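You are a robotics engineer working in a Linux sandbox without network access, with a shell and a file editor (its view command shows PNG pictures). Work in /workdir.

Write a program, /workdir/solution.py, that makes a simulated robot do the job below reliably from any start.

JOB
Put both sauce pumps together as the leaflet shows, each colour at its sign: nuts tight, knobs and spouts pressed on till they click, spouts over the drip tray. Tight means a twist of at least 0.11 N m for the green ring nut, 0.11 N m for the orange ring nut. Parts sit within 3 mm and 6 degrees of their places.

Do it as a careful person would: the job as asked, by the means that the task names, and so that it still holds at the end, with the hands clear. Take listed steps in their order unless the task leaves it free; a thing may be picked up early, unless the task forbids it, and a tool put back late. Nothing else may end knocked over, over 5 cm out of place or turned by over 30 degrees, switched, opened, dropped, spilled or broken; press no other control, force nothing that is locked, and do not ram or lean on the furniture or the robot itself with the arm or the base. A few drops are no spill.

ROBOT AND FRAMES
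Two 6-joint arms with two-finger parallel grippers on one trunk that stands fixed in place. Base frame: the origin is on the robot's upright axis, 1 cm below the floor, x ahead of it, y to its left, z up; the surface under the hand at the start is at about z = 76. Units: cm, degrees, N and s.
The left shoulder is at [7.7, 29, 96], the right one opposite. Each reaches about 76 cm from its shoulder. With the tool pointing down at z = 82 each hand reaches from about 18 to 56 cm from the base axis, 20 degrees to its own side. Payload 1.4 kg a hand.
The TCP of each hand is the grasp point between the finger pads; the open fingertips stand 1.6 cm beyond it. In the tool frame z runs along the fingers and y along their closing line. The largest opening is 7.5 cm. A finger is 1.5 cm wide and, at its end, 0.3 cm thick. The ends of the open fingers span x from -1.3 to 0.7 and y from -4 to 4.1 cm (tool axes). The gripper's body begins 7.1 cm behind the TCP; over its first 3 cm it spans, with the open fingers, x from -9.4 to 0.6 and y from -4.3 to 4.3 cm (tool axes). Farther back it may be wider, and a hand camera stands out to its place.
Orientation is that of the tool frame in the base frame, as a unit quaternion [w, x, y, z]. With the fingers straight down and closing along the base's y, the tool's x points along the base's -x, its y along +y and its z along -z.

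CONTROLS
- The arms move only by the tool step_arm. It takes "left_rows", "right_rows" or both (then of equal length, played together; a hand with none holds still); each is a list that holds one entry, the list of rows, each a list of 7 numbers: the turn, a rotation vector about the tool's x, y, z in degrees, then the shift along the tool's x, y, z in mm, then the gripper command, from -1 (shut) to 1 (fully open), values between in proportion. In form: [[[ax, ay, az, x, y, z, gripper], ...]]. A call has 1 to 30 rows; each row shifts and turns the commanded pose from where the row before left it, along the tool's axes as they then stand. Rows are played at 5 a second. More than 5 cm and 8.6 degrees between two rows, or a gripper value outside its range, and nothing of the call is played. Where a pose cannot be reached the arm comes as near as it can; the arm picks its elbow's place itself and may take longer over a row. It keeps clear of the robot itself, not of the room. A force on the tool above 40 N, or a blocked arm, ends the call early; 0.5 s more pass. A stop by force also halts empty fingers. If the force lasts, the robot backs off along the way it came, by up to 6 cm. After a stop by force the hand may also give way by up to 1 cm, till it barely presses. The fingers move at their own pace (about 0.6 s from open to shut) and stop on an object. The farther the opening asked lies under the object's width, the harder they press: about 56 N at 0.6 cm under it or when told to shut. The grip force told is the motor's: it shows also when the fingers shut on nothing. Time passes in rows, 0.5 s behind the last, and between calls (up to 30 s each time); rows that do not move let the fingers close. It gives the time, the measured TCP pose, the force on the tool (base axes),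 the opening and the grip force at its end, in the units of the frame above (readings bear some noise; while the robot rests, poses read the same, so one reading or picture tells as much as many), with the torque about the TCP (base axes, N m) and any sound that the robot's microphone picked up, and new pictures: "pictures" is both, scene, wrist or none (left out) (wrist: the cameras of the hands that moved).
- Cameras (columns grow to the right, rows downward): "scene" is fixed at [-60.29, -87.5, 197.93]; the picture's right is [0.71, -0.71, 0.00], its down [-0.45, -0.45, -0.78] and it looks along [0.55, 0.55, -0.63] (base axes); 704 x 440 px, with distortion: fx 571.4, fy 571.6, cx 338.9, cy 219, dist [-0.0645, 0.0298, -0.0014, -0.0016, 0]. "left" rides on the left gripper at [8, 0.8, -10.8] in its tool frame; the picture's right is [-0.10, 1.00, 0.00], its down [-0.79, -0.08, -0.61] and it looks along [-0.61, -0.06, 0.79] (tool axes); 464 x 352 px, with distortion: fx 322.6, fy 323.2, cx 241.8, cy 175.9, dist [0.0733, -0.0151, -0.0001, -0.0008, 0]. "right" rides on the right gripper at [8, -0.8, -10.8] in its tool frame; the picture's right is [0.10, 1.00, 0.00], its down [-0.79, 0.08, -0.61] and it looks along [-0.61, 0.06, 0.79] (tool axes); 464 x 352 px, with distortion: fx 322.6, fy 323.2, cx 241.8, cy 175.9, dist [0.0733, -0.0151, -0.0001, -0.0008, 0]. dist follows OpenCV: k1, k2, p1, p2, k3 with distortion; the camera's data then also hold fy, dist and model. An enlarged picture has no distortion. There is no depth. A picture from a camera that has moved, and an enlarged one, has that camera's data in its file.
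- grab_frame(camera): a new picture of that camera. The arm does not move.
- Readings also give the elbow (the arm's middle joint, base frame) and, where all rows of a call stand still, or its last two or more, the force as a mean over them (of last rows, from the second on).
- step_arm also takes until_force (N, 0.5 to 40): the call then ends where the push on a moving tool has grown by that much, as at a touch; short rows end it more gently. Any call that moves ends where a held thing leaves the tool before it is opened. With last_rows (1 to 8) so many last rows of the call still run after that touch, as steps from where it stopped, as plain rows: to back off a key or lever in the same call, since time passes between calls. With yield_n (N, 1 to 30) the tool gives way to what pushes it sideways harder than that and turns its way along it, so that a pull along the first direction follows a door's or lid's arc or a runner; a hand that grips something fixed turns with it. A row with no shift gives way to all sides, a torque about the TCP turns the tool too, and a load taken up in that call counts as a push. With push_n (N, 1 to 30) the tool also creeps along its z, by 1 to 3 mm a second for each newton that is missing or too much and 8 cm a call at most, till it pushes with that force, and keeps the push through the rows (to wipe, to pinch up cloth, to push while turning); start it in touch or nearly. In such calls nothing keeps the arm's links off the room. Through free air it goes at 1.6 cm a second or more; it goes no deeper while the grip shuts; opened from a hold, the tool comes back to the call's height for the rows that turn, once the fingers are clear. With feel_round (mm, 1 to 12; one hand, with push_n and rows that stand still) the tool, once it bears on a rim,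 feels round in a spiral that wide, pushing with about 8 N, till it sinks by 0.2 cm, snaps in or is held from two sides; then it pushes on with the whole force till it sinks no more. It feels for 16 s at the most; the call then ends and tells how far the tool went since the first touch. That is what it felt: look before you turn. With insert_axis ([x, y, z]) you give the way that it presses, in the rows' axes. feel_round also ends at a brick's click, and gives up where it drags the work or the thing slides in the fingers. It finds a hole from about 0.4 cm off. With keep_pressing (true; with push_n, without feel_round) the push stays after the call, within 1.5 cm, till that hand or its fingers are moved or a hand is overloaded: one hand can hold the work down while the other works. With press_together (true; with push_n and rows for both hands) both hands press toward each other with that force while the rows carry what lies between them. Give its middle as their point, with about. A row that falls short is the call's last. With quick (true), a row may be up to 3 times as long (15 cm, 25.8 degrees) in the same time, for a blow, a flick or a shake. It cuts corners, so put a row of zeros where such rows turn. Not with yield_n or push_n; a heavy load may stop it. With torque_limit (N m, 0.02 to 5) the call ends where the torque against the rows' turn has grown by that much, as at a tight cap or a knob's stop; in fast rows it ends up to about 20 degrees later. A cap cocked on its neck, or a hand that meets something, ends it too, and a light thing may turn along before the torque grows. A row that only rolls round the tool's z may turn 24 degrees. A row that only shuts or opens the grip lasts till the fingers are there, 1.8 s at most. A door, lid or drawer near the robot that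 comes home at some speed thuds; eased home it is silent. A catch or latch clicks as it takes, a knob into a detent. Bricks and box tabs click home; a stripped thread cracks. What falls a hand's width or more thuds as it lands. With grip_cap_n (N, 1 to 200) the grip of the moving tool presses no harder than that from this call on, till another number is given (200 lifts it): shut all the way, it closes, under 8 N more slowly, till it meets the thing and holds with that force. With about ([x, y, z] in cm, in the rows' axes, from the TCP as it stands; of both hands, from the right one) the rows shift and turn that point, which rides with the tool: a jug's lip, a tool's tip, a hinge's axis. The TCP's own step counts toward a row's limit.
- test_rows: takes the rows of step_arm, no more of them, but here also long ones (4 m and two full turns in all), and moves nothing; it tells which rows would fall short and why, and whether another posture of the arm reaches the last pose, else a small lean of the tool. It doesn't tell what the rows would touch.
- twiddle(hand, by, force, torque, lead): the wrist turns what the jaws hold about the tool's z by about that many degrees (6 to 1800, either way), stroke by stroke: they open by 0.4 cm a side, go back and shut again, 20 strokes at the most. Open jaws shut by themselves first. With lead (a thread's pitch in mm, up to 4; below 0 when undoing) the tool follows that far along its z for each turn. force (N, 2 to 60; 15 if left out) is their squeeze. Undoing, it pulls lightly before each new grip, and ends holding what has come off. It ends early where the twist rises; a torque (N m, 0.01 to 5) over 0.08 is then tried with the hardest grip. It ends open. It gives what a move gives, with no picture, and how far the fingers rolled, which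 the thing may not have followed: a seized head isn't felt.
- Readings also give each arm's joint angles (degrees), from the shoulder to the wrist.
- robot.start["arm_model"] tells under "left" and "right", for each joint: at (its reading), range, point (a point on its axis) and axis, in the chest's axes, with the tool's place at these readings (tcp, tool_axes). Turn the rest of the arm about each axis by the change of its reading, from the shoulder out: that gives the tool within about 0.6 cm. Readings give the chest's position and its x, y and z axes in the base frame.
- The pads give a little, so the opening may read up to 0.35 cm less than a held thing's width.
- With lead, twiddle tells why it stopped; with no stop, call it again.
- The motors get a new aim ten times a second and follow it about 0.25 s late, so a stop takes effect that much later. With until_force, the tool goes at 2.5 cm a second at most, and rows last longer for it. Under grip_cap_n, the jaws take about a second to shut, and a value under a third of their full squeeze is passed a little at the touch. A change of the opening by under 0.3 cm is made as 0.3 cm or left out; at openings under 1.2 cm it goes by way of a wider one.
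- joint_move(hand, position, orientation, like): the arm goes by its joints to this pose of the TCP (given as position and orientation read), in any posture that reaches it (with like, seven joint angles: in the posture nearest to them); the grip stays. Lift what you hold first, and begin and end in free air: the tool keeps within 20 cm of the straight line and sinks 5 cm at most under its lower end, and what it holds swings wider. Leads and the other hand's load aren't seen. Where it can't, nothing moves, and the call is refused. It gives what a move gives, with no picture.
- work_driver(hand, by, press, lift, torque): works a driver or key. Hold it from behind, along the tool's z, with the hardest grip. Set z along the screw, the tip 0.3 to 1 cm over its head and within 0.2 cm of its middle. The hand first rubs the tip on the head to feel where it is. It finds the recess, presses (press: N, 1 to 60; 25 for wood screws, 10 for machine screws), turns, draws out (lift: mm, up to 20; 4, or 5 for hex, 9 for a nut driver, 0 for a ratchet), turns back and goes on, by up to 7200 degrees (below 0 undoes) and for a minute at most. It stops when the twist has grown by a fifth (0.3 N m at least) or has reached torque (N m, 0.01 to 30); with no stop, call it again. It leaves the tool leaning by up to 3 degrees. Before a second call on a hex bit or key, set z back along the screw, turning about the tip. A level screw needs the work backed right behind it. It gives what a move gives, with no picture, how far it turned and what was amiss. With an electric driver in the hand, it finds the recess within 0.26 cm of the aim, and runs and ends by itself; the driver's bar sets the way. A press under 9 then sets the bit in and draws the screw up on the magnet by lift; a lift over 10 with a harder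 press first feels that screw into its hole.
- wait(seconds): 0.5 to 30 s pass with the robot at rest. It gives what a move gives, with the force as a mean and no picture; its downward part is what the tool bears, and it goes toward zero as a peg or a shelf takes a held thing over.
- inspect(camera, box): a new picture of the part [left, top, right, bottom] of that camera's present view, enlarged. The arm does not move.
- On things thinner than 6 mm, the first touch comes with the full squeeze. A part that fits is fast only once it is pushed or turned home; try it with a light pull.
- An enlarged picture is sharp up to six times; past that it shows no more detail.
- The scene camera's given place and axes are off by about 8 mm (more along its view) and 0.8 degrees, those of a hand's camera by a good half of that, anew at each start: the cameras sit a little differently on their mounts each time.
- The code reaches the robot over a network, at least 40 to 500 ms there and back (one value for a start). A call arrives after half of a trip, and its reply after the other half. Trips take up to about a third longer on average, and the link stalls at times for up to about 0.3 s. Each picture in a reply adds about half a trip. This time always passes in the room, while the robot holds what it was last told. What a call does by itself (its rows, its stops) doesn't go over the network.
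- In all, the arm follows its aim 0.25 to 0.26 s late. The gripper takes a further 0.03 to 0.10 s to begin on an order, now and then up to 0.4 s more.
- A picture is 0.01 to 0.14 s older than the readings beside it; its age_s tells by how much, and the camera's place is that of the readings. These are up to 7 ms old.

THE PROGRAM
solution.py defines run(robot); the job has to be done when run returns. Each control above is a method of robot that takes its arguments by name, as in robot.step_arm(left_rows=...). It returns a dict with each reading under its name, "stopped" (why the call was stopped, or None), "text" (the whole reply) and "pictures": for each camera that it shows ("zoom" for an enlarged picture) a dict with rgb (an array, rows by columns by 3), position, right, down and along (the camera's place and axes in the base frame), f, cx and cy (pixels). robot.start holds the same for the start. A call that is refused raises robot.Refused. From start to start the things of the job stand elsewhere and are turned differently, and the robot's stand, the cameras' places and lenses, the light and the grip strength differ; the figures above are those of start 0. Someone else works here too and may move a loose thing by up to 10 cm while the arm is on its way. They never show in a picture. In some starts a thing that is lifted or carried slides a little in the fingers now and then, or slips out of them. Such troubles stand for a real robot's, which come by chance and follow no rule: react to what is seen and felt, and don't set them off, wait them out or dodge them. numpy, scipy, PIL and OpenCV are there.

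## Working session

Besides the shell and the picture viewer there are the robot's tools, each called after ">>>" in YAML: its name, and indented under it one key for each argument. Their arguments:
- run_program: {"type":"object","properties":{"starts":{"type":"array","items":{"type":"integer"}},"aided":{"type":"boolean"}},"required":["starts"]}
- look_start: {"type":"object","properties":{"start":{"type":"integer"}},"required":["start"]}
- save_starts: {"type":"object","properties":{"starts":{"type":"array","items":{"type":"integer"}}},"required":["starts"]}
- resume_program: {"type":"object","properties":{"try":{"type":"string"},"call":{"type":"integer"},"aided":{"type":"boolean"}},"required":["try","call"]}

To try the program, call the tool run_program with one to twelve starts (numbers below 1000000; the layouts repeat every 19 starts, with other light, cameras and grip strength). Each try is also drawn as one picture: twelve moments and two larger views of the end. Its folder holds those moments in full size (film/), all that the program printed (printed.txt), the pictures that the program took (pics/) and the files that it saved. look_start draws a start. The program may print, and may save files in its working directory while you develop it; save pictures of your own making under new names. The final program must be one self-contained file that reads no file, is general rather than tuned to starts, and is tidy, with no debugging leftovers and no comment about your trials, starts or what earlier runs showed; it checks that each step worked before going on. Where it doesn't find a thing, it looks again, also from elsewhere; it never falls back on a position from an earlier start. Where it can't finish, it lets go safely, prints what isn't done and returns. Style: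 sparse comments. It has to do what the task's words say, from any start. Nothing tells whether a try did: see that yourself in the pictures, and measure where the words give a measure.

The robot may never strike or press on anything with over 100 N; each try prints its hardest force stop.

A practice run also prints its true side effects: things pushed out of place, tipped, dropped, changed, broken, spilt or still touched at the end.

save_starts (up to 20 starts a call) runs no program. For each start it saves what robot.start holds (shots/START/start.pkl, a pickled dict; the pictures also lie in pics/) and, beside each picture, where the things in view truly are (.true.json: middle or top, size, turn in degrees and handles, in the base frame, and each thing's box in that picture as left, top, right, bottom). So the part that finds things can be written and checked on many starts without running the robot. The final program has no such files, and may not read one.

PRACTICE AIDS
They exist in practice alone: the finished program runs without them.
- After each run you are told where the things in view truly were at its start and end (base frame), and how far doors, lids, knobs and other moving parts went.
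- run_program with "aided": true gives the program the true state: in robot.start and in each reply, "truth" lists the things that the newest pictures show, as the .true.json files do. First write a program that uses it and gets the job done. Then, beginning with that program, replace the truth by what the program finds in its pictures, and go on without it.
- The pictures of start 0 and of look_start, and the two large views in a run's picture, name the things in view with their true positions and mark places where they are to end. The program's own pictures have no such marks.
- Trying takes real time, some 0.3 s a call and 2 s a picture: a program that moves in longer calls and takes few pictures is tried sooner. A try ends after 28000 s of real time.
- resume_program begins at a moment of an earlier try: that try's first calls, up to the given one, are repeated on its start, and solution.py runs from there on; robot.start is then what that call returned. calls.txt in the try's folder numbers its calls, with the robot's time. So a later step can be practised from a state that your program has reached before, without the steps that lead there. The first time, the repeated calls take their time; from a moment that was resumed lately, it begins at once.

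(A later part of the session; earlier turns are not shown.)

```bash
cd /workdir && cat src/f_arm.py src/g_parts.py
```

```text
# ---------------------------------------------------------------- moving an arm

FULL_OPENING = 7.5
PAD = shift(z=1.0)
STIFFNESS = np.array([80, 80, 80, 17, 17, 17])
RUN_UP = np.radians([0.8, 1.2, 1.2, 1.3, 1.5, 1.5])


class Trouble(Exception):
    pass


def raised(T, height):
    return shift(z=height) @ T


def line(A, B, step=3.0):
    d = between(A, B)
    n = int(max(norm(d[:3]) / step, np.degrees(norm(d[3:])) / (2 * step))) + 1
    return [nudged(A, d * i / n) for i in range(1, n + 1)]


class Arm:
    """Drives the true hand along a path, leading each joint by as much as its friction holds it back."""

    def __init__(self, robot, world, hand):
        self.robot, self.world, self.hand, self.side = robot, world, hand, SIDE[hand]
        self.kinematics = Kinematics(robot.start, hand)
        self.command = self.pose_in(robot.start)
        self.tool = Tool(world, hand + " hand", self.kinematics, self.kinematics.joints(self.command))
        lens = robot.start["pictures"][hand]
        axes = Rotation.from_matrix(np.transpose([lens["right"], lens["down"], lens["along"]])).as_matrix()
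        mount = inv(self.command) @ pose(lens["position"], axes)
        self.camera = Frame(world, hand + " camera", self.tool, mount, play(0.4, 0.4, 0.6, 0.6))
        self.view = Picture(lens, self.camera)
        self.fingers = {way: Frame(world, hand + " finger", self.tool, shift(), play(0.02, 0.02, 1.5, 1.5), finger_shape(way))
                        for way in (1, -1)}
        self.width, self.opening, self.sighted, self.clicks = 0.0, FULL_OPENING, False, 0
        self.friction, self.partner = np.radians([0.3, 0.7, 0.7, 0.7, 0.6, 0.4]), None
        self.extreme, self.aim = self.tool.q, self.tool.q
        self.read(robot.start)

    def pose_in(self, reply):
        quaternion = np.roll(reply[self.hand + "_orientation"], -1)
        return pose(reply[self.hand + "_position"], Rotation.from_quat(quaternion).as_matrix())

    def read(self, reply):
        self.reply, self.tool.q = reply, self.kinematics.joints(self.pose_in(reply))
        self.force, self.torque = np.array(reply[self.hand + "_wrist_force"]), np.array(reply[self.hand + "_wrist_torque"])
        width = reply[self.hand + "_gripper_width"]
        for way, finger in self.fingers.items():
            finger.T = shift(y=way * (width - self.width) / 2) @ finger.T
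        self.width = width

    def send(self, commands, **options):
        rows = []
        for command in commands:
            for T in line(self.command, command, 4.2):
                d, self.command = between(self.command, T), T
                rows.append(np.r_[np.degrees(d[3:]), 10 * d[:3], 2 * self.opening / FULL_OPENING - 1].tolist())
        for i in range(0, len(rows), 30):
            try:
                self.read(self.robot.step_arm(**{self.hand + "_rows": [rows[i:i + 30]]}, **options))
            except self.robot.Refused as refusal:
                self.reply = {**self.reply, "stopped": str(refusal), "text": ""}
            self.clicks += any(sound in self.reply["text"] for sound in ("snap", "click"))
            if norm(between(self.partner.pose_in(self.reply), self.partner.pose_in(self.partner.reply))) > 0.08:
                self.partner.read(self.reply)
            if self.reply["stopped"]:
                self.command, self.aim = self.pose_in(self.reply), self.tool.q
                raise Trouble(self.reply["stopped"])

    def run(self, joints, free=True, strain=0.0):
        """In free air, where the joints come to rest also tells where the command truly is."""
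        tool, before, commands = self.tool, self.tool.links(), []
        for q, extra in zip(joints, np.broadcast_to(strain, (len(joints), 6))):
            tool.way = np.where((self.extreme - q) * tool.way > np.radians(0.1), -tool.way, tool.way)
            self.extreme, self.aim = np.where((q - self.extreme) * tool.way > 0, q, self.extreme), q
            commands.append(self.led(q + extra))
        self.send(commands)
        if free:
            error = tool.links() - self.aim
            sliding = ((tool.links() - np.vstack([before, joints])) * tool.way).max(0) > np.radians(0.25)
            self.command = self.led(self.aim + (sliding | (error * tool.way < 0)) * (error - 0.5 * np.clip(error, -0.003, 0.003)))

    def led(self, q):
        return self.kinematics.tool(q + self.tool.way * (self.friction + self.tool.backlash))

    def follow(self, path, free=True):
        self.run([self.tool.joints(T) for T in path], free)

    def goal(self):
        return self.kinematics.tool(self.aim + self.tool.bias + self.tool.drift)

    def move(self, T, step=3.0, free=True):
        self.follow(line(self.goal(), T, step), free)

    def reach(self, T, tolerance):
        """Moves slowly to T, corrects what it falls short, and tells how far off it stays."""
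        for _ in range(3):
            self.move(T, 0.45)
            miss = norm((self.tool.pose() - T) @ PAD[:, 3])
            if miss < tolerance or self.force[2] > 6:
                break
        return miss

    def gauge_friction(self):
        middle, lags = self.aim, []
        for way in (1, -1):
            swing = way * np.radians([2.5, 3, -3, 3, 3, 3])
            self.run([middle - swing] * 2 + list(np.linspace(middle - swing, middle, 10)), free=False)
            lags.append((self.kinematics.joints(self.command) - self.tool.q) * self.tool.way)
        self.friction = np.clip(np.mean(lags, 0), 0.002, 0.06)
        self.command = self.led(self.tool.links())

    def settle(self, T, tolerance, point=(0, 0, 1)):
        """Eases down to T with every joint already sliding the way it must go on down."""
        q, above = self.tool.joints(T), self.tool.joints(raised(T, 1.2))
        start = above - np.where(q - above > -1e-3, RUN_UP, -RUN_UP)
        for attempt in range(4):
            self.run([self.tool.joints(raised(self.goal(), 0.8)), start] + [q + (start - q) * s * s for s in np.linspace(1, 0, 11)])
            error = apply(self.tool.pose(), point) - apply(T, point)
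            if norm(error * [1, 1, 0.4]) < tolerance * (1 + 0.2 * attempt):
                return

    def grip(self, opening, force=None):
        self.opening = min(opening, FULL_OPENING)
        self.send([self.command] * (6 if force else 3), **({"grip_cap_n": force} if force else {}))

    def strain(self, T, point, force, twist=0.0):
        """How far the joints must be led past T to push down at a point and twist about the vertical."""
        J = self.kinematics.jacobian(self.kinematics.joints(T), pose(point))
        return np.array([0, 0, -force / 100, 0, 0, twist]) @ J / STIFFNESS

    def bear(self, T, point, force, radius=0.0, twist=0.0):
        """Presses straight down at a point of the hand at T, rubbing round and twisting about it if asked."""
        circle = ring(radius, 0, 8)
        rub = [*circle, *(k * circle[i] for i in (0, 2) for k in (1, 0.3, -0.3, -1))] if radius else []
        path = [pose(point + step) @ turn(Z, twist * np.sin(1.2 * i)) @ pose(-point) @ T for i, step in enumerate(rub)]
        self.run([self.tool.joints(P) for P in [T] * 2 + path + [T] * 2], False, self.strain(T, point, force))

    def margin(self, T):
        return self.kinematics.margin(self.tool.joints(T))

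    def bones(self, q):
        ends = [frame[:3, 3] for frame in self.kinematics.frames(q)[2:5]] + list(apply(self.kinematics.tool(q), [(4, 0, -12), (0, 0, -3)]))
        return np.vstack([np.linspace(a, b, 8) for a, b in zip(ends, ends[1:])])

    def apart(self, T):
        """How far this arm, with its hand at T, is from the other."""
        return norm(self.bones(self.tool.joints(T))[:, None] - self.partner.bones(self.partner.tool.q)).min()

    def obstacles(self, ignore=()):
        things = [thing for thing in self.world.things() if not thing.rests_on(self.tool) and thing not in ignore]
        return np.vstack([apply(thing.pose(), thing.shape.cloud) for thing in things])

    def room(self, T, cloud, opening=None, load=True):
        """The gap between the hand at T, with what it holds, and anything else."""
        bodies = [(T, self.tool.shape, 0.7)]
        bodies += [(T @ shift(y=way * (opening or self.width) / 2), f.shape, 0) for way, f in self.fingers.items()]
        bodies += [(T @ part.T, part.shape, 0) for part in self.world.things() if load and isinstance(part, Part) and part.parent is self.tool]
        cloud, gap = cloud[norm(cloud - apply(T, (-2, 0, -6))) < 22], 3.0
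        for B, shape, spare in bodies:
            local = apply(inv(B), cloud)
            for solid in shape.solids:
                near = local[norm(local - solid.centre) < solid.radius + 4]
                height = apply(B, solid.points)[:, 2].min() - self.world.table.T[2, 3]
                gap = min(gap, solid.distance(near).min(initial=height) - spare)
        return gap

    def travel(self, T):
        """Goes up, across and down, no higher than is needed; from under the leaflet it draws back first."""
        here, cloud = self.goal(), self.obstacles()
        levels, at_start = min(here[2, 3], T[2, 3]) + np.arange(0, 30, 1.5), self.room(here, cloud)
        for gap, back, level in itertools.product((2.0, 1.0, 0.4, -0.5), (0, 2.5, 6), levels):
            start = shift(-back) @ here
            A, B = (raised(P, max(0, level - P[2, 3])) for P in (start, T))
            halfway = pose((A + B)[:3, 3] / 2, self.kinematics.tool((self.tool.joints(A) + self.tool.joints(B)) / 2)[:3, :3])
            away, across = line(here, start, 2) + line(start, A, 2), [A] + line(A, halfway) + line(halfway, B) + [B]
            demands = [(P, gap) for P in [B] + across] + [(P, min(gap, at_start - 0.3, 0.7)) for P in away]
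            if all(self.margin(P) > -2 and self.apart(P) > 19 and self.room(P, cloud) > least for P, least in demands):
                break
        else:
            raise Trouble(f"no clear way for the {self.hand} hand")
        self.follow(away + across)
        if B[2, 3] > T[2, 3] + 0.1:
            self.move(T, 1.5)

    def rise_clear(self):
        cloud = self.obstacles()
        poses = [raised(self.goal(), height) for height in range(13)]
        self.move(max(poses, key=lambda T: min(self.room(T, cloud), 1.5) - (self.margin(T) < -2)), 0.6, free=False)

    def viewpoint(self, target, distance, yaw, lean, row=0.42):
        """A free and reachable pose, as near these angles as may be, with the target well in view."""
        cloud, ray = self.obstacles(), self.view.rays(self.view.centre[None] * [1, row])[0]
        offers = itertools.product(range(-60, 61, 10), range(-30, 41, 10), (0, 4, 8, 14))
        for swing, tip, farther in sorted(offers, key=lambda offer: norm(np.multiply(offer, [1, 1, 3]))):
            T = tool_pose(target, yaw + swing, lean + tip) @ pose(-apply(self.camera.T, ray * (distance + farther)))
            if self.margin(T) > 3 and T[0, 3] > 20 and self.apart(T) > 23 and self.room(T, cloud) > 2.5:
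                return T
        raise Trouble(f"no place for the {self.hand} hand to look from")

    def heading(self, point):
        x, y = point[:2] - self.kinematics.shoulder[:2]
        return np.degrees(np.arctan2(y, x))

    def picture(self, points=None, border=1.5):
        """A picture from this hand's camera, enlarged round the points if any are given."""
        size = self.view.size
        low, span = np.zeros(2), size
        if points is not None:
            seen = apply(inv(self.camera.pose()), points)
            pixels = np.clip(self.view.project(seen), 0, size)
            span = np.ptp(pixels, axis=0) + 2 * border * self.view.f / seen[:, 2].mean()
            span = size * np.clip((span / size).max(), 0.2, 1)
            low = np.clip((pixels.min(0) + pixels.max(0) - span) / 2, 0, size - span)
        reply = self.robot.inspect(camera=self.hand, box=np.r_[low, low + span].astype(int).tolist())
        self.tool.wander()
        self.partner.tool.wander()
        unsure = [self.partner] if self.sighted else [self, self.partner]
        return Picture(reply["pictures"]["zoom"], self.camera, [finger for arm in unsure for finger in arm.fingers.values()])


# ---------------------------------------------------------------- the parts

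@dataclasses.dataclass
class Grip:
    """Where the finger pads can take a part."""
    z: float
    width: float
    x: float = 0.0
    every: int = 15        # degrees between the sides from which they can come
    penalty: float = 0.0


@dataclasses.dataclass
class Kind:
    name: str
    shape: object
    spot: tuple            # where to look for it first on the left tray
    grips: list
    period: int            # degrees after which it looks the same; 0 if round
    mouth: tuple           # the part, and the point of it, that it meets first
    seat: tuple            # the part, and the point of it, where its foot ends up
    loose: tuple = (0.03, 0.03, 0.3, 1.5)    # its play in the seat
    recess: float = 0.0    # how far above its foot it meets the mouth
    release: float = 0.0   # height above the seat at which it is let go
    accuracy: float = 0.08
    squeeze: float = 30.0
    fixing: str = "rests"


JAR_GRIPS = [Grip(6.6, 5.6, x, 180) for x in (-4.2, -2.5, 2.5, 4.2)]
LID_GRIPS = [Grip(1.5, 5.8, x, 180) for x in (-4, -2.4, -0.8, 0.8, 2.4, 4)] + [Grip(2.6, 2.36, SOCKET_X, penalty=25)]
KINDS = [
    Kind("jar", jar_shape, (12, -4.8), JAR_GRIPS, 180, ("pocket", 0, 4.6), ("pocket", 0, 0.85),
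         loose=(0.13, 0.03, 0.2, 1)),
    Kind("lid", lid_shape, (12, 5.7), LID_GRIPS, 360, ("jar", 0, 8.5), ("jar", 0, 7.78),
         loose=(0.12, 0.03, 0.2, 1)),
    Kind("barrel", barrel_shape, (0, -6.8), [Grip(9.4, 3.0)], 90, ("lid", HOLE_X, 1.5), ("lid", HOLE_X, -6.35)),
    Kind("ball", ball_shape, (-9, -7.3), [Grip(1.2, 1.6)], 0, ("barrel", 0, 9.7), ("barrel", 0, 0.6),
         release=9.45, accuracy=0.15, squeeze=15, fixing="sinks"),
    Kind("spring", spring_shape, (-9, -1.8), [Grip(3.3, 2.2)], 0, ("barrel", 0, 9.7), ("barrel", 0, 2.3),
         release=5.8, squeeze=15, fixing="sinks"),
    Kind("piston", piston_shape, (0, 0), [Grip(6.6, 1.0)], 0, ("barrel", 0, 9.7), ("barrel", 0, 6.35),
         loose=(0.05, 0.1, 5, 1), release=0.2),
    Kind("nut", nut_shape, (-9, 9.7), [Grip(1.25, 3.95)], 0, ("piston", 0, 8.5), ("barrel", 0, 8.53),
         recess=1.3, release=0.95, fixing="screws"),
    Kind("collar", collar_shape, (-9, 3.7), [Grip(1.25, 2.2)], 0, ("piston", 0, 8.5), ("nut", 0, 1.7),
         loose=(0.07, 0.03, 0.3, 1), release=0.1),
    Kind("knob", knob_shape, (-3.5, 5.2), [Grip(1.3, 3.4)], 0, ("piston", 0, 8.5), ("piston", 0, 7.3),
         release=0.4, squeeze=55, fixing="clicks"),
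    Kind("spout", spout_shape, (2.5, 10.4), [Grip(4.4, 1.16)], 360, ("lid", SOCKET_X, 2.8), ("lid", SOCKET_X, 1.5),
         loose=(0.03, 0.03, 0.5, 3), release=0.4, squeeze=55, fixing="clicks"),
]


class Part(Frame):
    def __init__(self, pump, kind):
        spot = shift(kind.spot[0], pump.arm.side * kind.spot[1])
        super().__init__(pump.arm.world, f"{pump.name} {kind.name}", pump.tray, spot, play(0.15, 0.02, 0.3, 1.5),
                         kind.shape(pump.colour))
        self.pump, self.kind, self.arm = pump, kind, pump.arm
        self.height, self.spin, self.home = self.shape.cloud[:, 2].max(), 0, shift(kind.seat[1], 0, kind.seat[2])
        self.origin, self.grasp, self.width, self.higher = self.pose(), np.eye(4), kind.grips[0].width, 0.0
        self.lost, self.fast, self.done = kind.name == "ball", False, False

    def set_down(self, T, sigma):
        self.put(self.world.table, inv(self.world.table.T) @ T, sigma, pose(R=T[:3, :3].T))
        self.lost = False

    def held(self):
        return self.parent is self.arm.tool

    def gripped(self):
        return -0.55 < self.arm.width - self.width < 0.3

    def depth(self):
        return self.mouth()[2] - self.seat()[2, 3]

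    def points(self):
        return apply(self.pose(), self.shape.cloud)

    def base(self):
        return self.pump.parts[self.kind.seat[0]]

    def seat(self):
        return self.base().pose() @ self.home

    def settle_in(self):
        """From now on the part belongs to its seat and no longer to the hand."""
        threaded = self.kind.fixing == "screws"
        self.grasp, self.spin, self.fast = turn(Z, self.spin) @ inv(self.T), 0, self.fast or threaded
        self.put(self.base(), self.home @ shift(z=threaded * self.kind.release), play(*self.kind.loose))

    def hand(self, angle, rise):
        return self.seat() @ shift(z=rise) @ turn(Z, angle) @ self.grasp

    def rattle(self):
        self.T = nudged(self.home, 0.6 * between(self.home, self.T))
        self.world.fade(self.at, 0.6, 0.8 * play(*self.kind.loose))

    def rise(self):
        return apply(inv(self.seat()), self.pose()[:3, 3])[2]

    def on_way(self, height):
        """Straight over the mouth till it has entered, then toward the seat."""
        x, y, depth = apply(inv(self.seat()), self.mouth())
        share = np.clip(height / max(depth - self.kind.recess - 0.6, 0.3), 0, 1)
        return self.seat() @ shift(x * share, y * share, height) @ turn(Z, self.spin)

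    def miss(self):
        return norm(self.pose()[:3, 3] - self.on_way(self.rise())[:3, 3])

    def mouth(self):
        name, x, z = self.kind.mouth
        return apply(self.pump.parts[name].pose(), (x, 0, z))


class Pump:
    def __init__(self, name, colour, arm, layout, station):
        self.name, self.colour, self.arm = name, colour, arm
        place = shift(-2.5, 22.5 * arm.side, 0.5)
        self.tray = Frame(arm.world, name + " tray", layout, place, play(2, 0.02, 0.05, 4), tray_shape(arm.side))
        self.tray.lost = True
        self.parts = {kind.name: Part(self, kind) for kind in KINDS}
        self.parts["pocket"] = Frame(arm.world, name + " pocket", station, shift(POCKET_X, POCKET_Y * arm.side), play())
```

```bash
cd /workdir && cat src/h_scene.py
```

```text
# ---------------------------------------------------------------- finding things

GLIMPSED, SEEN = 0.3, 0.44
JUST_FOUND = play(0.3, 0.1, 0.3, 4)


def disc(centre, radius, step):
    offsets = np.mgrid[-radius:radius:step, -radius:radius:step].reshape(2, -1).T
    return centre[:2] + offsets[norm(offsets) < radius]


class Scene:
    def __init__(self, robot):
        self.world = World()
        self.arms = [Arm(robot, self.world, hand) for hand in SIDE]
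        self.arms[0].partner, self.arms[1].partner = self.arms[::-1]
        layout = Frame(self.world, "layout", self.world.table, shift(44, 3), play(10, 0, 0, 7))
        self.station = Frame(self.world, "station", layout, shift(), play(2, 0, 0, 3), station_shape())
        self.stand = Frame(self.world, "leaflet stand", layout, shift(), play(), stand_shape())
        self.station.lost = True
        self.pumps = [Pump("green", GREEN, self.arms[0], layout, self.station),
                      Pump("orange", ORANGE, self.arms[1], layout, self.station)]
        self.parts = [pump.parts[kind.name] for kind in KINDS for pump in self.pumps]

    def fit(self, picture, group=None, change=None):
        others = [thing for thing in self.world.things() if not thing.rests_on(picture.camera.parent)]
        return self.world.fit([picture], [thing for thing in others if group and not thing.rests_on(group)], change)

    def look(self, arm, points=None, group=None):
        fit = self.fit(arm.picture(points), group)
        self.world.accept(fit)
        return fit

    def sees(self, arm, part, border=2.5):
        fit = self.fit(arm.picture(part.points(), border))
        if fit.proof(part) > SEEN:
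            self.world.accept(fit)
            return fit
        return None

    def likeliest(self, part, poses, sigma, pictures, about=np.eye(4)):
        """Puts a part where it best explains the pictures: as it is, unless one of the poses does clearly better."""
        best = self.world.fit(pictures), part.T, self.world.P.copy()
        score = best[0].score(part) + 0.12
        for T in poses if score < 0.72 else ():
            part.put(part.parent, T, sigma, about)
            fit = self.world.fit(pictures)
            if fit.score(part) > score:
                best, score = (fit, T, self.world.P.copy()), fit.score(part)
            if score > 0.72:
                break
        fit, part.T, self.world.P = best
        return fit

    def face(self, arm, target, swing=0, lean=5, distance=32, row=0.42):
        arm.travel(arm.viewpoint(target, distance, arm.heading(target) + arm.side * swing, lean, row))

    def sight_fingers(self, arm, tray):
        """Finds how the camera sits on its hand, from the fingertips seen against the tray."""
        skip = [thing for thing in self.world.things() if thing.parent is not arm.tool]
        arm.opening, arm.sighted = 5.0, True
        for x, swing in ((-6, 0), (-8, 25), (-3, -25)):
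            self.face(arm, apply(tray.pose(), (x, 0, 0)), swing, 0, 30, 0.85)
            picture, changes = arm.picture(), np.zeros((25, len(self.world.P)))
            changes[:, arm.camera.at][:, :2] = list(itertools.product(np.linspace(-0.8, 0.8, 5), repeat=2))
            fit = max((self.world.fit([picture], skip, change, 0.3) for change in changes), key=lambda f: f.score(arm.tool))
            if fit.score(arm.tool) > 0.4:
                self.world.accept(fit)
                return
        raise Trouble(f"the {arm.hand} camera does not show its fingertips")

    def spot(self, arm, thing, radius):
        """Looks for a tray or the station when the camera's own place is still in doubt."""
        picture, T, was_lost = arm.picture(), thing.pose(), thing.lost
        thing.lost = False
        xy = disc(T[:3, 3], radius, radius / 28)
        turns = [turn(Z, yaw_of(T) + angle) for angle in range(-16, 17, 4)]
        guesses = self.world.sightings(picture, thing, np.c_[xy, np.full(len(xy), T[2, 3])], turns, radius / 28, 4)
        fits = [self.fit(picture, thing, self.world.guess(picture, thing, guess)) for _, guess in guesses]
        scores = [fit.score(thing) for fit in fits]
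        if max(scores) < 0.45:
            thing.lost = was_lost
            return False
        self.world.accept(fits[np.argmax(scores)])
        return True

    def find(self, arm, thing, radius):
        for x, y, swing in ((-2, 0, 0), (-9, 8, 10), (-9, -8, -10), (7, 0, 20), (-2, 0, -25)):
            self.face(arm, apply(thing.pose(), (x, y, 2)), swing, distance=36)
            if self.spot(arm, thing, radius):
                return
        raise Trouble(f"the {thing.name} was not found")

    def survey(self):
        for arm in self.arms:
            arm.opening = 1.5
            arm.move(tool_pose((27, arm.side * 27, 104), 0, 12))
        for pump in self.pumps:
            arm, tray, outlines = pump.arm, pump.tray, []
            arm.gauge_friction()
            self.find(arm, tray, 24)
            self.sight_fingers(arm, tray)
            arm.opening = FULL_OPENING
            for x, swing, lean in ((0, 0, 0), (-4, 35, 10), (8, 0, 20), (-4, -30, 5)):
                self.face(arm, apply(tray.pose(), (x, 0, 2)), swing, lean)
                outlines += self.look(arm, group=tray).outlines
            for part in self.parts:
                if part.parent is tray:
                    part.lost = np.median([o.support for o in outlines if o.thing is part] or [0]) < GLIMPSED
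            self.find(arm, self.station, 10)
            self.park(arm)
        for part in sorted(self.parts, key=lambda part: -part.height):
            if part.lost:
                self.seek(part)
        self.share_out([pump.parts["ball"] for pump in self.pumps])

    def share_out(self, twins):
        """Of two parts that are alike, each pump gets the one on its side."""
        left, right = (part.pose() for part in twins)
        if left[1, 3] < right[1, 3] and not any(part.lost for part in twins):
            for part, T in zip(twins, (right, left)):
                part.set_down(T, JUST_FOUND)

    def tour(self, part):
        """Views from which to search: round where a part was last known to be, then over all of the table."""
        last = part.pose()[:3, 3]
        for x, y, swing in ((0, -2, 0), (0, -2, 35), (-2, -12, 0), (12, -2, -20), (0, 10, -20), (-10, 0, 20)):
            yield part.arm, last[:2] + [x, part.arm.side * y], swing, disc(last, 20, 0.25)
        for arm, (x, y, swing) in itertools.product((part.arm, part.arm.partner), (
                (-12, 4, 0), (-12, 24, -20), (0, 16, 30), (0, 36, 0), (14, 28, 20), (14, 10, -25), (-20, 14, 20))):
            target = apply(self.station.pose(), (x, arm.side * y, 0))
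            yield arm, target[:2], swing, disc(target, 25, 0.25)

    def seek(self, part):
        last, tried, part.lost = part.pose(), [], True
        for arm, target, swing, places in self.tour(part):
            self.park(arm.partner)
            arm.opening = FULL_OPENING
            self.face(arm, self.world.floor(target[None])[0], swing, 5, 36, 0.55)
            picture = arm.picture()
            self.world.accept(self.fit(picture))
            for T in self.candidates(picture, part, places):
                if sum(norm(between(T, earlier)) < 0.6 for earlier in tried) < 2:
                    tried.append(T)
                    part.set_down(T, JUST_FOUND)
                    if self.sees(arm, part):
                        return True
                    part.lost = True
        part.set_down(last, JUST_FOUND)
        part.lost = True
        return False

    def candidates(self, picture, part, xy):
        """The poses at which a picture may show a lost part, the likeliest first."""
        places, found = self.world.floor(xy), []
        places = places[picture.holds(picture.project(apply(inv(picture.camera.pose()), places + part.height / 2 * Z)))]
        turns = [turn(Z, angle) for angle in range(0, part.kind.period or 1, 6)]
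        part.lost = False
        for _, T in self.world.sightings(picture, part, places, turns, 0.25, 5) if len(places) else ():
            part.set_down(T, JUST_FOUND)
            fit = self.fit(picture)
            found.append((fit.proof(part), part.locate(fit.change, {})[0]))
        part.lost = True
        return [T for score, T in sorted(found, key=lambda entry: -entry[0]) if score > 0.85 * GLIMPSED]

    def park(self, arm):
        T = tool_pose((28, arm.side * max(34, 34 + arm.side * self.station.pose()[1, 3] / 2), 102), 0, 12)
        if norm(between(arm.goal(), T)) > 3:
            arm.travel(T)

    def stand_by(self, arm, target, swing=0):
        """Takes a hand out of the other's way, to where it sees the work from the side."""
        arm.opening = FULL_OPENING
        arm.travel(arm.viewpoint(target, 39, yaw_of(self.station.pose()) - (68 + swing) * arm.side, 25, 0.9))

    def unmoved(self, arm, thing):
        """Looks whether a tray or the station still stands where it did, and finds it anew if not."""
        fit = self.fit(arm.picture())
        if fit.score(thing) > 0.45:
            self.world.accept(fit)
            return True
        before = thing.pose()
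        thing.loosen(play(5, 0, 0, 10))
        if not self.spot(arm, thing, 12):
            self.park(arm.partner)
            self.find(arm, thing, 14)
            return False
        return norm(between(before, thing.pose())) < 1
```

```bash
cd /workdir && cat src/i_plan.py
```

```text
# ---------------------------------------------------------------- choosing a grasp

Plan = collections.namedtuple("Plan", "cost arm grasp width goal")


def remembered(method):
    """Keeps a planner's results for each arm and pose."""
    def lookup(self, arm, T, *more):
        key = method, arm, (T.round(2) + 0.0).tobytes(), more
        if key not in self.results:
            self.results[key] = method(self, arm, T, *more)
        return self.results[key]
    return lookup


class Planner:
    """Finds a grasp with which a part can be both taken and put where it is to go."""

    def __init__(self, scene, part):
        self.scene, self.part, self.results, self.grasps = scene, part, {}, []
        hands = [thing for thing in scene.world.things() if any(thing.rests_on(arm.tool) for arm in scene.arms)]
        self.cloud = part.arm.obstacles(hands + [part])
        for grip in part.kind.grips:
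            for yaw, lean in itertools.product(range(0, 360, grip.every), range(-30, 66, 5)):
                cost = grip.penalty + abs(lean - 15) - min(lean, 0) + 7 * abs(grip.x) + 2 * grip.x * np.cos(np.radians(yaw))
                self.grasps.append((cost, tool_pose((grip.x, 0, grip.z + part.higher), yaw, lean) @ inv(PAD), grip.width))

    @remembered
    def effort(self, arm, T, lift, twist):
        """How awkward it is for the hand to be at T, to rise from there and to twist either way."""
        swing = abs(wrap(yaw_of(T @ turn(Z, 90)) - 90 - arm.heading(T[:3, 3])))
        if swing > 110 or arm.margin(T) < 1:
            return np.inf
        pad = pose((T @ PAD)[:3, 3])
        margin = min(map(arm.margin, [raised(T, lift)] + [pad @ turn(Z, a) @ inv(pad) @ T for a in {-twist, 0, twist}]))
        return swing / 5 + 2 * max(0, 15 - margin) if margin > 1 else np.inf

    @remembered
    def room(self, arm, T, width):
        return min(arm.room(raised(T, up), self.cloud, width + 1.6) for up in (0, 3))

    def carry(self, start, goals, lift, twist=0):
        plans = []
        for arm, (cost, grasp, width) in itertools.product(self.scene.arms, self.grasps):
            cost += self.effort(arm, start @ grasp, 8, 0) + 45 * (arm is not self.part.pump.arm)
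            if cost < np.inf:
                plans += [Plan(cost + self.effort(arm, goal @ grasp, lift, twist), arm, grasp, width, goal) for goal in goals]
        plans = sorted((plan for plan in plans if plan.cost < np.inf), key=lambda plan: plan.cost)
        for gap, plan in itertools.product((0.2, 0.0), plans):
            if all(self.room(plan.arm, T @ plan.grasp, plan.width) > gap for T in (start, plan.goal)):
                return plan
        return None

    def to_seat(self, start):
        part, kind = self.part, self.part.kind
        goals = [part.seat() @ shift(z=kind.release) @ turn(Z, spin) for spin in range(0, 360, kind.period or 15)]
        return self.carry(start, goals, part.depth() + 2 - kind.release, 24 * (kind.fixing == "screws"))

    def vacant(self, rest):
        around, own = apply(inv(rest), self.cloud), self.part.shape.cloud[:, :2]
        around = around[around[:, 2] > 0.25, :2]
        return not ((around > own.min(0) - 0.6) & (around < own.max(0) + 0.6)).all(1).any()

    def to_stopover(self):
        """A way to a free place from which the part can be taken on to its seat."""
        part, period = self.part, self.part.kind.period
        places = [self.scene.station.pose() @ shift(-13.9, y) for y in (0, -4, 4)]
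        for y, x, pump in itertools.product(range(-8, 11, 3), (-4, -8, 0, 4, 8, 12), self.scene.pumps):
            places.append(pump.tray.pose() @ shift(x, pump.arm.side * y))
        rests = [place @ turn(Z, yaw) for yaw in ((0, 30, -30, 90, -90) if period > 90 else (0,)) for place in places]
        for rest in filter(self.vacant, rests):
            plan = self.carry(part.pose(), [rest @ turn(Z, spin) for spin in range(0, 360, period or 15)], 5)
            if plan and self.to_seat(rest):
                return plan
        raise Trouble(f"no way to take the {part.name}")
```

```bash
cd /workdir && cat src/j_job.py
```

```text
# ---------------------------------------------------------------- the job

IN_GRIP = np.r_[0.06, 0.03, 0.06, np.radians([0.7, 1.0, 1.0])]
SLID = np.r_[0.4, 0.05, 0.4, np.radians([1.5, 6, 2])]
PITCH, TIGHT = 0.3, 0.33


class Job(Scene):
    def confirm(self, part):
        """Looks closely at a part that is about to be taken, and at its neighbours."""
        part.loosen(play(0.05, 0, 0, 0.5), pose(R=part.pose()[:3, :3].T))
        fit = self.sees(part.arm, part, 3.5)
        gone = [o.thing for o in fit.outlines if o.support < 0.12 and len(o.pixel) > 80] if fit else [part]
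        for other in gone:
            if other in self.parts and not other.done:
                self.recall(other)
                raise Trouble(f"the {other.name} was not where it had been")

    def recall(self, part):
        arm, tray, part.lost = part.pump.arm, part.pump.tray, True
        self.park(arm.partner)
        arm.opening = FULL_OPENING
        self.face(arm, apply(tray.pose(), (0, 0, 2)), distance=36)
        if self.unmoved(arm, tray) or part.parent is not tray:
            self.seek(part)
        else:
            part.lost = False

    def take(self, part, plan):
        arm, grasp = plan.arm, plan.grasp
        part.arm, part.width = arm, plan.width
        hover = part.points()[:, 2].max() - (part.pose() @ grasp @ PAD)[2, 3] + 1.8
        self.park(arm.partner)
        arm.opening = min(part.width + 3.0, FULL_OPENING)
        arm.travel(raised(part.pose() @ grasp, hover + 1.5))
        self.confirm(part)
        arm.opening = min(part.width + 1.6, FULL_OPENING)
        arm.settle(raised(part.pose() @ grasp, hover), 0.2)
        self.confirm(part)
        if arm.reach(part.pose() @ grasp, 0.25) > 0.6:
            raise Trouble(f"the {arm.hand} hand met something at the {part.name}")
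        arm.grip(0, part.kind.squeeze)
        if not part.gripped():
            part.higher += 0.12 if arm.width > part.width else -0.12
            raise Trouble(f"the {arm.hand} hand missed the {part.name}")
        part.origin, held = part.pose(), inv(arm.tool.pose()) @ part.pose()
        held = shift(y=-(held @ grasp @ PAD)[1, 3]) @ held
        part.put(arm.tool, held, IN_GRIP, inv(held) @ PAD)
        arm.move(raised(arm.goal(), 3.5), 0.6)
        self.check_grip(part)

    def check_grip(self, part):
        if not part.gripped():
            raise Trouble(f"the {part.name} is not in the {part.arm.hand} hand")

    def fetch(self, part):
        planner = Planner(self, part)
        plan = planner.to_seat(part.pose())
        if not plan:
            plan = planner.to_stopover()
            self.take(part, plan)
            self.put_down(part, plan.goal)
            plan = planner.to_seat(plan.goal)
        self.take(part, plan)
        part.spin = yaw_of(inv(part.seat()) @ plan.goal)

    def put_down(self, part, T):
        arm = part.arm
        arm.travel(raised(T, 4) @ inv(part.T))
        self.world.accept(self.fit_held(part, [arm.picture()]))
        arm.settle(raised(T, 3) @ inv(part.T), 0.1, part.T[:3, 3])
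        arm.move(raised(T, -0.3) @ inv(part.T), 0.3, free=False)
        self.check_grip(part)
        part.set_down(T, JUST_FOUND)
        self.leave(part, part.points()[:, 2].max())

    def leave(self, part, top):
        arm = part.arm
        arm.grip(part.width + 1.2)
        arm.move(raised(arm.goal(), top + 3 - (arm.goal() @ PAD)[2, 3]), 0.6)

    def carrying(self, part, height):
        """The tool's pose that holds a part at some height on the way to its seat."""
        return part.on_way(height) @ inv(part.T)

    def bring(self, part, swing):
        """Carries a part to over its place, if it can be done at a height that clears all of the station."""
        arm = part.arm
        for _ in range(3):
            self.park(arm.partner)
            cloud, seat = arm.obstacles(), part.seat()[2, 3]
            top = max(apply(t.pose(), t.shape.cloud)[:, 2].max() for t in self.world.things() if t.rests_on(self.station))
            poses = [self.carrying(part, z - seat) for z in np.linspace(top + 1.5, part.mouth()[2] + 1.2, 6)]
            arm.travel(next((T for T in poses if arm.margin(T) > 4 and arm.room(T, cloud) > 1), poses[-1]))
            self.check_grip(part)
            self.stand_by(arm.partner, part.mouth(), swing)
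            if self.unmoved(arm.partner, self.station):
                return
        raise Trouble("the station does not stay in its place")

    def fit_held(self, part, pictures):
        slides = [PAD @ shift(x, 0, z) @ turn(Y, angle) @ inv(PAD) @ part.T
                  for x, z in ((0, 0), (0.2, 0.6)) for angle in (0, -8, 8, -16, 16, -26, 26)]
        return self.likeliest(part, slides, SLID, pictures, inv(part.T) @ PAD)

    def sight(self, part):
        """Both hands look closely at a part and the mouth that it is to enter."""
        self.check_grip(part)
        points = np.vstack([part.points(), part.mouth() + ring(2, -1.5, 4)])
        fit = self.fit_held(part, [arm.picture(points[points[:, 2] > part.mouth()[2] - 4]) for arm in self.arms])
        if fit.score(self.station) < 0.35:
            raise Trouble(f"the place of the {part.name} is not in sight")
        self.world.accept(fit)
        return fit

    def jostled(self, pump):
        self.station.loosen(play(0.08, 0, 0, 0.4))
        for part in self.parts:
            if part.pump is pump and part.done:
                part.rattle()

    def work_in(self, part, goal):
        """Lowers a part, then presses lightly and rubs ever more widely, till it has sunk to a height over its seat."""
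        part.arm.move(self.carrying(part, goal - 0.4), 0.3, free=False)
        for radius in (0, 0.2, 0.35, 0.5):
            if part.rise() < goal:
                break
            T = self.carrying(part, part.rise() - 0.6)
            part.arm.bear(T, (T @ part.T)[:3, 3], 1.8, radius, 6 * radius * bool(part.kind.period))
        return part.rise() < goal

    def lower(self, part):
        kind = part.kind
        stages = [part.depth() - kind.recess - 0.5, kind.release + 0.15]
        entered = all(self.work_in(part, goal) for goal in stages if goal >= stages[1])
        return entered and (kind.fixing != "clicks" or self.press(part))

    def insert(self, part):
        arm, accuracy = part.arm, part.kind.accuracy
        self.jostled(part.pump)
        self.sight(part)
        for _ in range(3):
            for _ in range(3):
                arm.settle(self.carrying(part, part.depth() + 0.5), accuracy, part.T[:3, 3])
                self.sight(part)
                if part.miss() < 1.3 * accuracy:
                    break
            if self.lower(part):
                return
            part.loosen(IN_GRIP, inv(part.T) @ PAD)
            self.jostled(part.pump)
            self.sight(part)
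            arm.move(self.carrying(part, part.depth() + 1), 0.5, free=False)
        raise Trouble(f"the {part.name} does not go in")

    def press(self, part):
        """Pushes a part down ever harder, till it clicks, and eases off."""
        arm, T = part.arm, self.carrying(part, 0)
        foot, clicks = (T @ part.T)[:3, 3], arm.clicks
        for force in range(6, 50, 2):
            arm.bear(T, foot, force)
            part.fast = arm.clicks > clicks
            if part.fast or norm(arm.force) > 34:
                break
        arm.run([arm.tool.joints(T)] * 8, False, np.outer(np.linspace(1, 0, 8), arm.strain(T, foot, force)))
        return part.fast

    def stroke(self, nut):
        """The angles, in the order of tightening, through which the hand can swing round the nut."""
        arm = nut.arm
        cloud = arm.obstacles(nut.pump.parts.values())

        def free(angle):
            poses = [nut.hand(angle, rise) for rise in (0, 1.5)]
            return all(arm.margin(T) > 4 and arm.apart(T) > 20 and arm.room(T, cloud, 5.4) > 0.6 for T in poses)

        runs = [list(run) for good, run in itertools.groupby(range(120, -121, -8), free) if good]
        angles = max(runs, key=len, default=[])
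        if len(angles) < 4:
            raise Trouble(f"no room to turn the {nut.name}")
        spare = max(0, len(angles) - 20) // 2
        return np.array(angles[spare:len(angles) - spare])

    def regrip(self, nut, angle, to_angle):
        arm, rise = nut.arm, nut.rise()
        arm.grip(nut.width + 1.5)
        arm.follow([nut.hand(a, rise + 0.5) for a in np.linspace(angle, to_angle, abs(to_angle - angle) // 8 + 2)])
        self.jostled(nut.pump)
        nut.put(nut.base(), nut.home @ shift(z=rise), play(0.04, 0.02, 0.5, 1))
        self.look(arm, apply(nut.seat(), ring(3, 0, 6)))
        arm.reach(nut.hand(to_angle, nut.rise()), 0.3)
        arm.grip(0, 21)
        self.check_grip(nut)

    def twist(self, nut, angles):
        """Turns the gripped nut through the angles, or till it resists; gives the angle reached and whether it did."""
        arm, rise = nut.arm, nut.rise()
        height = (inv(nut.seat()) @ arm.tool.pose() @ inv(nut.grasp))[2, 3]
        for some in np.array_split(angles[1:], len(angles) // 2 if rise < 0.2 else 1):
            sunk = PITCH * (angles[0] - some) / 360
            path = [nut.hand(a, height - 0.1 - down) for a, down in zip(some, sunk)]
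            arm.run([arm.tool.joints(T) for T in path], False, [arm.strain(T, nut.seat()[:3, 3], 2.5) for T in path])
            resists = arm.torque[2] > TIGHT
            if resists:
                break
        arm.move(nut.hand(some[-1] + 2 * resists, height - sunk[-1]), free=False)
        nut.T = nut.home @ shift(z=max(rise - 0.95 * sunk[-1], 0))
        return some[-1], resists

    def screw(self, nut):
        """Turns the nut down stroke by stroke, till it resists and does so again from a new grip.

        The grip is light enough to slip before the thread is strained."""
        arm, angle, resisted = nut.arm, 0, False
        self.park(arm.partner)
        angles = self.stroke(nut)
        if arm.opening:
            arm.opening = nut.width + 2
            arm.travel(nut.hand(0, nut.depth() + 1.5))
            self.look(arm)
            arm.move(nut.hand(0, nut.rise() + 0.5), 0.5)
        for _ in range(1800 // np.ptp(angles) + 2):
            self.regrip(nut, angle, angles[0])
            angle, resists = self.twist(nut, angles)
            if resists and resisted and angles[0] - angle <= 48:
                return
            resisted = resists
        raise Trouble(f"the {nut.name} does not get tight")

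    def check_seat(self, part):
        """Looks whether a part sits in its place, or has stuck on the way in."""
        kind = part.kind
        if kind.fixing == "sinks":
            part.T = part.home @ shift(z=min(kind.release, part.depth() - 0.2))
            if self.sees(part.arm, part):
                raise Trouble(f"the {part.name} has not sunk into its barrel")
            part.T = part.home
            return
        stuck = [part.home @ shift(z=rise) for rise in np.arange(0, part.depth() + 0.3, 0.35)]
        for swing in (0, 30, -30, None):
            points = part.points()
            pictures = [arm.picture(points[points[:, 2] > points[:, 2].max() - 5], 2.5) for arm in self.arms]
            fit = self.likeliest(part, stuck, play(0.3, 0.2, 4, 5), pictures)
            if fit.proof(part) > GLIMPSED:
                break
            if swing is None:
                part.lost = not part.fast
                raise Trouble(f"the {part.name} is not to be seen in its place")
            self.park(part.arm.partner)
            self.face(part.arm, part.mouth(), swing, 20, 26)
        self.world.accept(fit)
        offset = inv(part.home) @ part.T
        if abs(offset[2, 3]) > 0.27 or tilt_of(offset) > 4 + 2 * kind.loose[2] or kind.period and abs(yaw_of(offset)) > 6:
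            raise Trouble(f"the {part.name} is not properly in its place")

    def attempt(self, part, swing):
        if part.lost and not self.seek(part):
            raise Trouble(f"the {part.name} was not found")
        if not part.fast:
            if not part.held():
                self.fetch(part)
            self.bring(part, swing)
            self.insert(part)
            self.check_grip(part)
        if part.held():
            self.jostled(part.pump)
            part.settle_in()
        if part.kind.fixing == "screws":
            self.screw(part)
        if not part.arm.opening:
            self.leave(part, max(part.mouth()[2], part.points()[:, 2].max()))
        part.loosen(play(z=0.12))
        self.check_seat(part)

    def recover(self, part):
        """Takes stock after a mishap and lifts the hand clear."""
        arm = part.arm
        if part.held() and part.fast:
            part.settle_in()
        if part.held() and not part.gripped():
            part.set_down(part.pose(), JUST_FOUND)
            part.lost = True
        if not part.held() and not arm.opening:
            arm.grip(max(arm.width, part.width) + 1.2)
        arm.rise_clear()

    def install(self, part):
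        for number, swing in enumerate((0, 0, -20, 15, -35, 0, 15)):
            try:
                if number:
                    self.recover(part)
                self.attempt(part, swing)
                part.done = True
                return
            except Trouble as trouble:
                print(f"Trouble: {trouble}.")
        raise Trouble(f"the {part.name} could not be fitted")

    def withdraw(self):
        """Puts back whatever is still held and takes both hands clear."""
        for part in filter(Part.held, self.parts):
            with contextlib.suppress(Trouble):
                self.recover(part)
                self.park(part.arm.partner)
                if part.held():
                    self.put_down(part, part.origin)
        for arm in sorted(self.arms, key=lambda arm: -abs(arm.goal()[1, 3] - self.station.pose()[1, 3])):
            with contextlib.suppress(Trouble):
                if not arm.opening and not any(part.parent is arm.tool for part in self.parts):
                    arm.grip(arm.width + 1.2)
                self.park(arm)


def run(robot):
    job = Job(robot)
    try:
        job.survey()
        for part in job.parts:
            job.install(part)
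    except Trouble as trouble:
        print(f"Stopping: {trouble}.")
    finally:
        job.withdraw()
    missing = [part.name for part in job.parts if not part.done]
    print(f"Not fitted: {', '.join(missing)}." if missing else "Both pumps are put together.")
```

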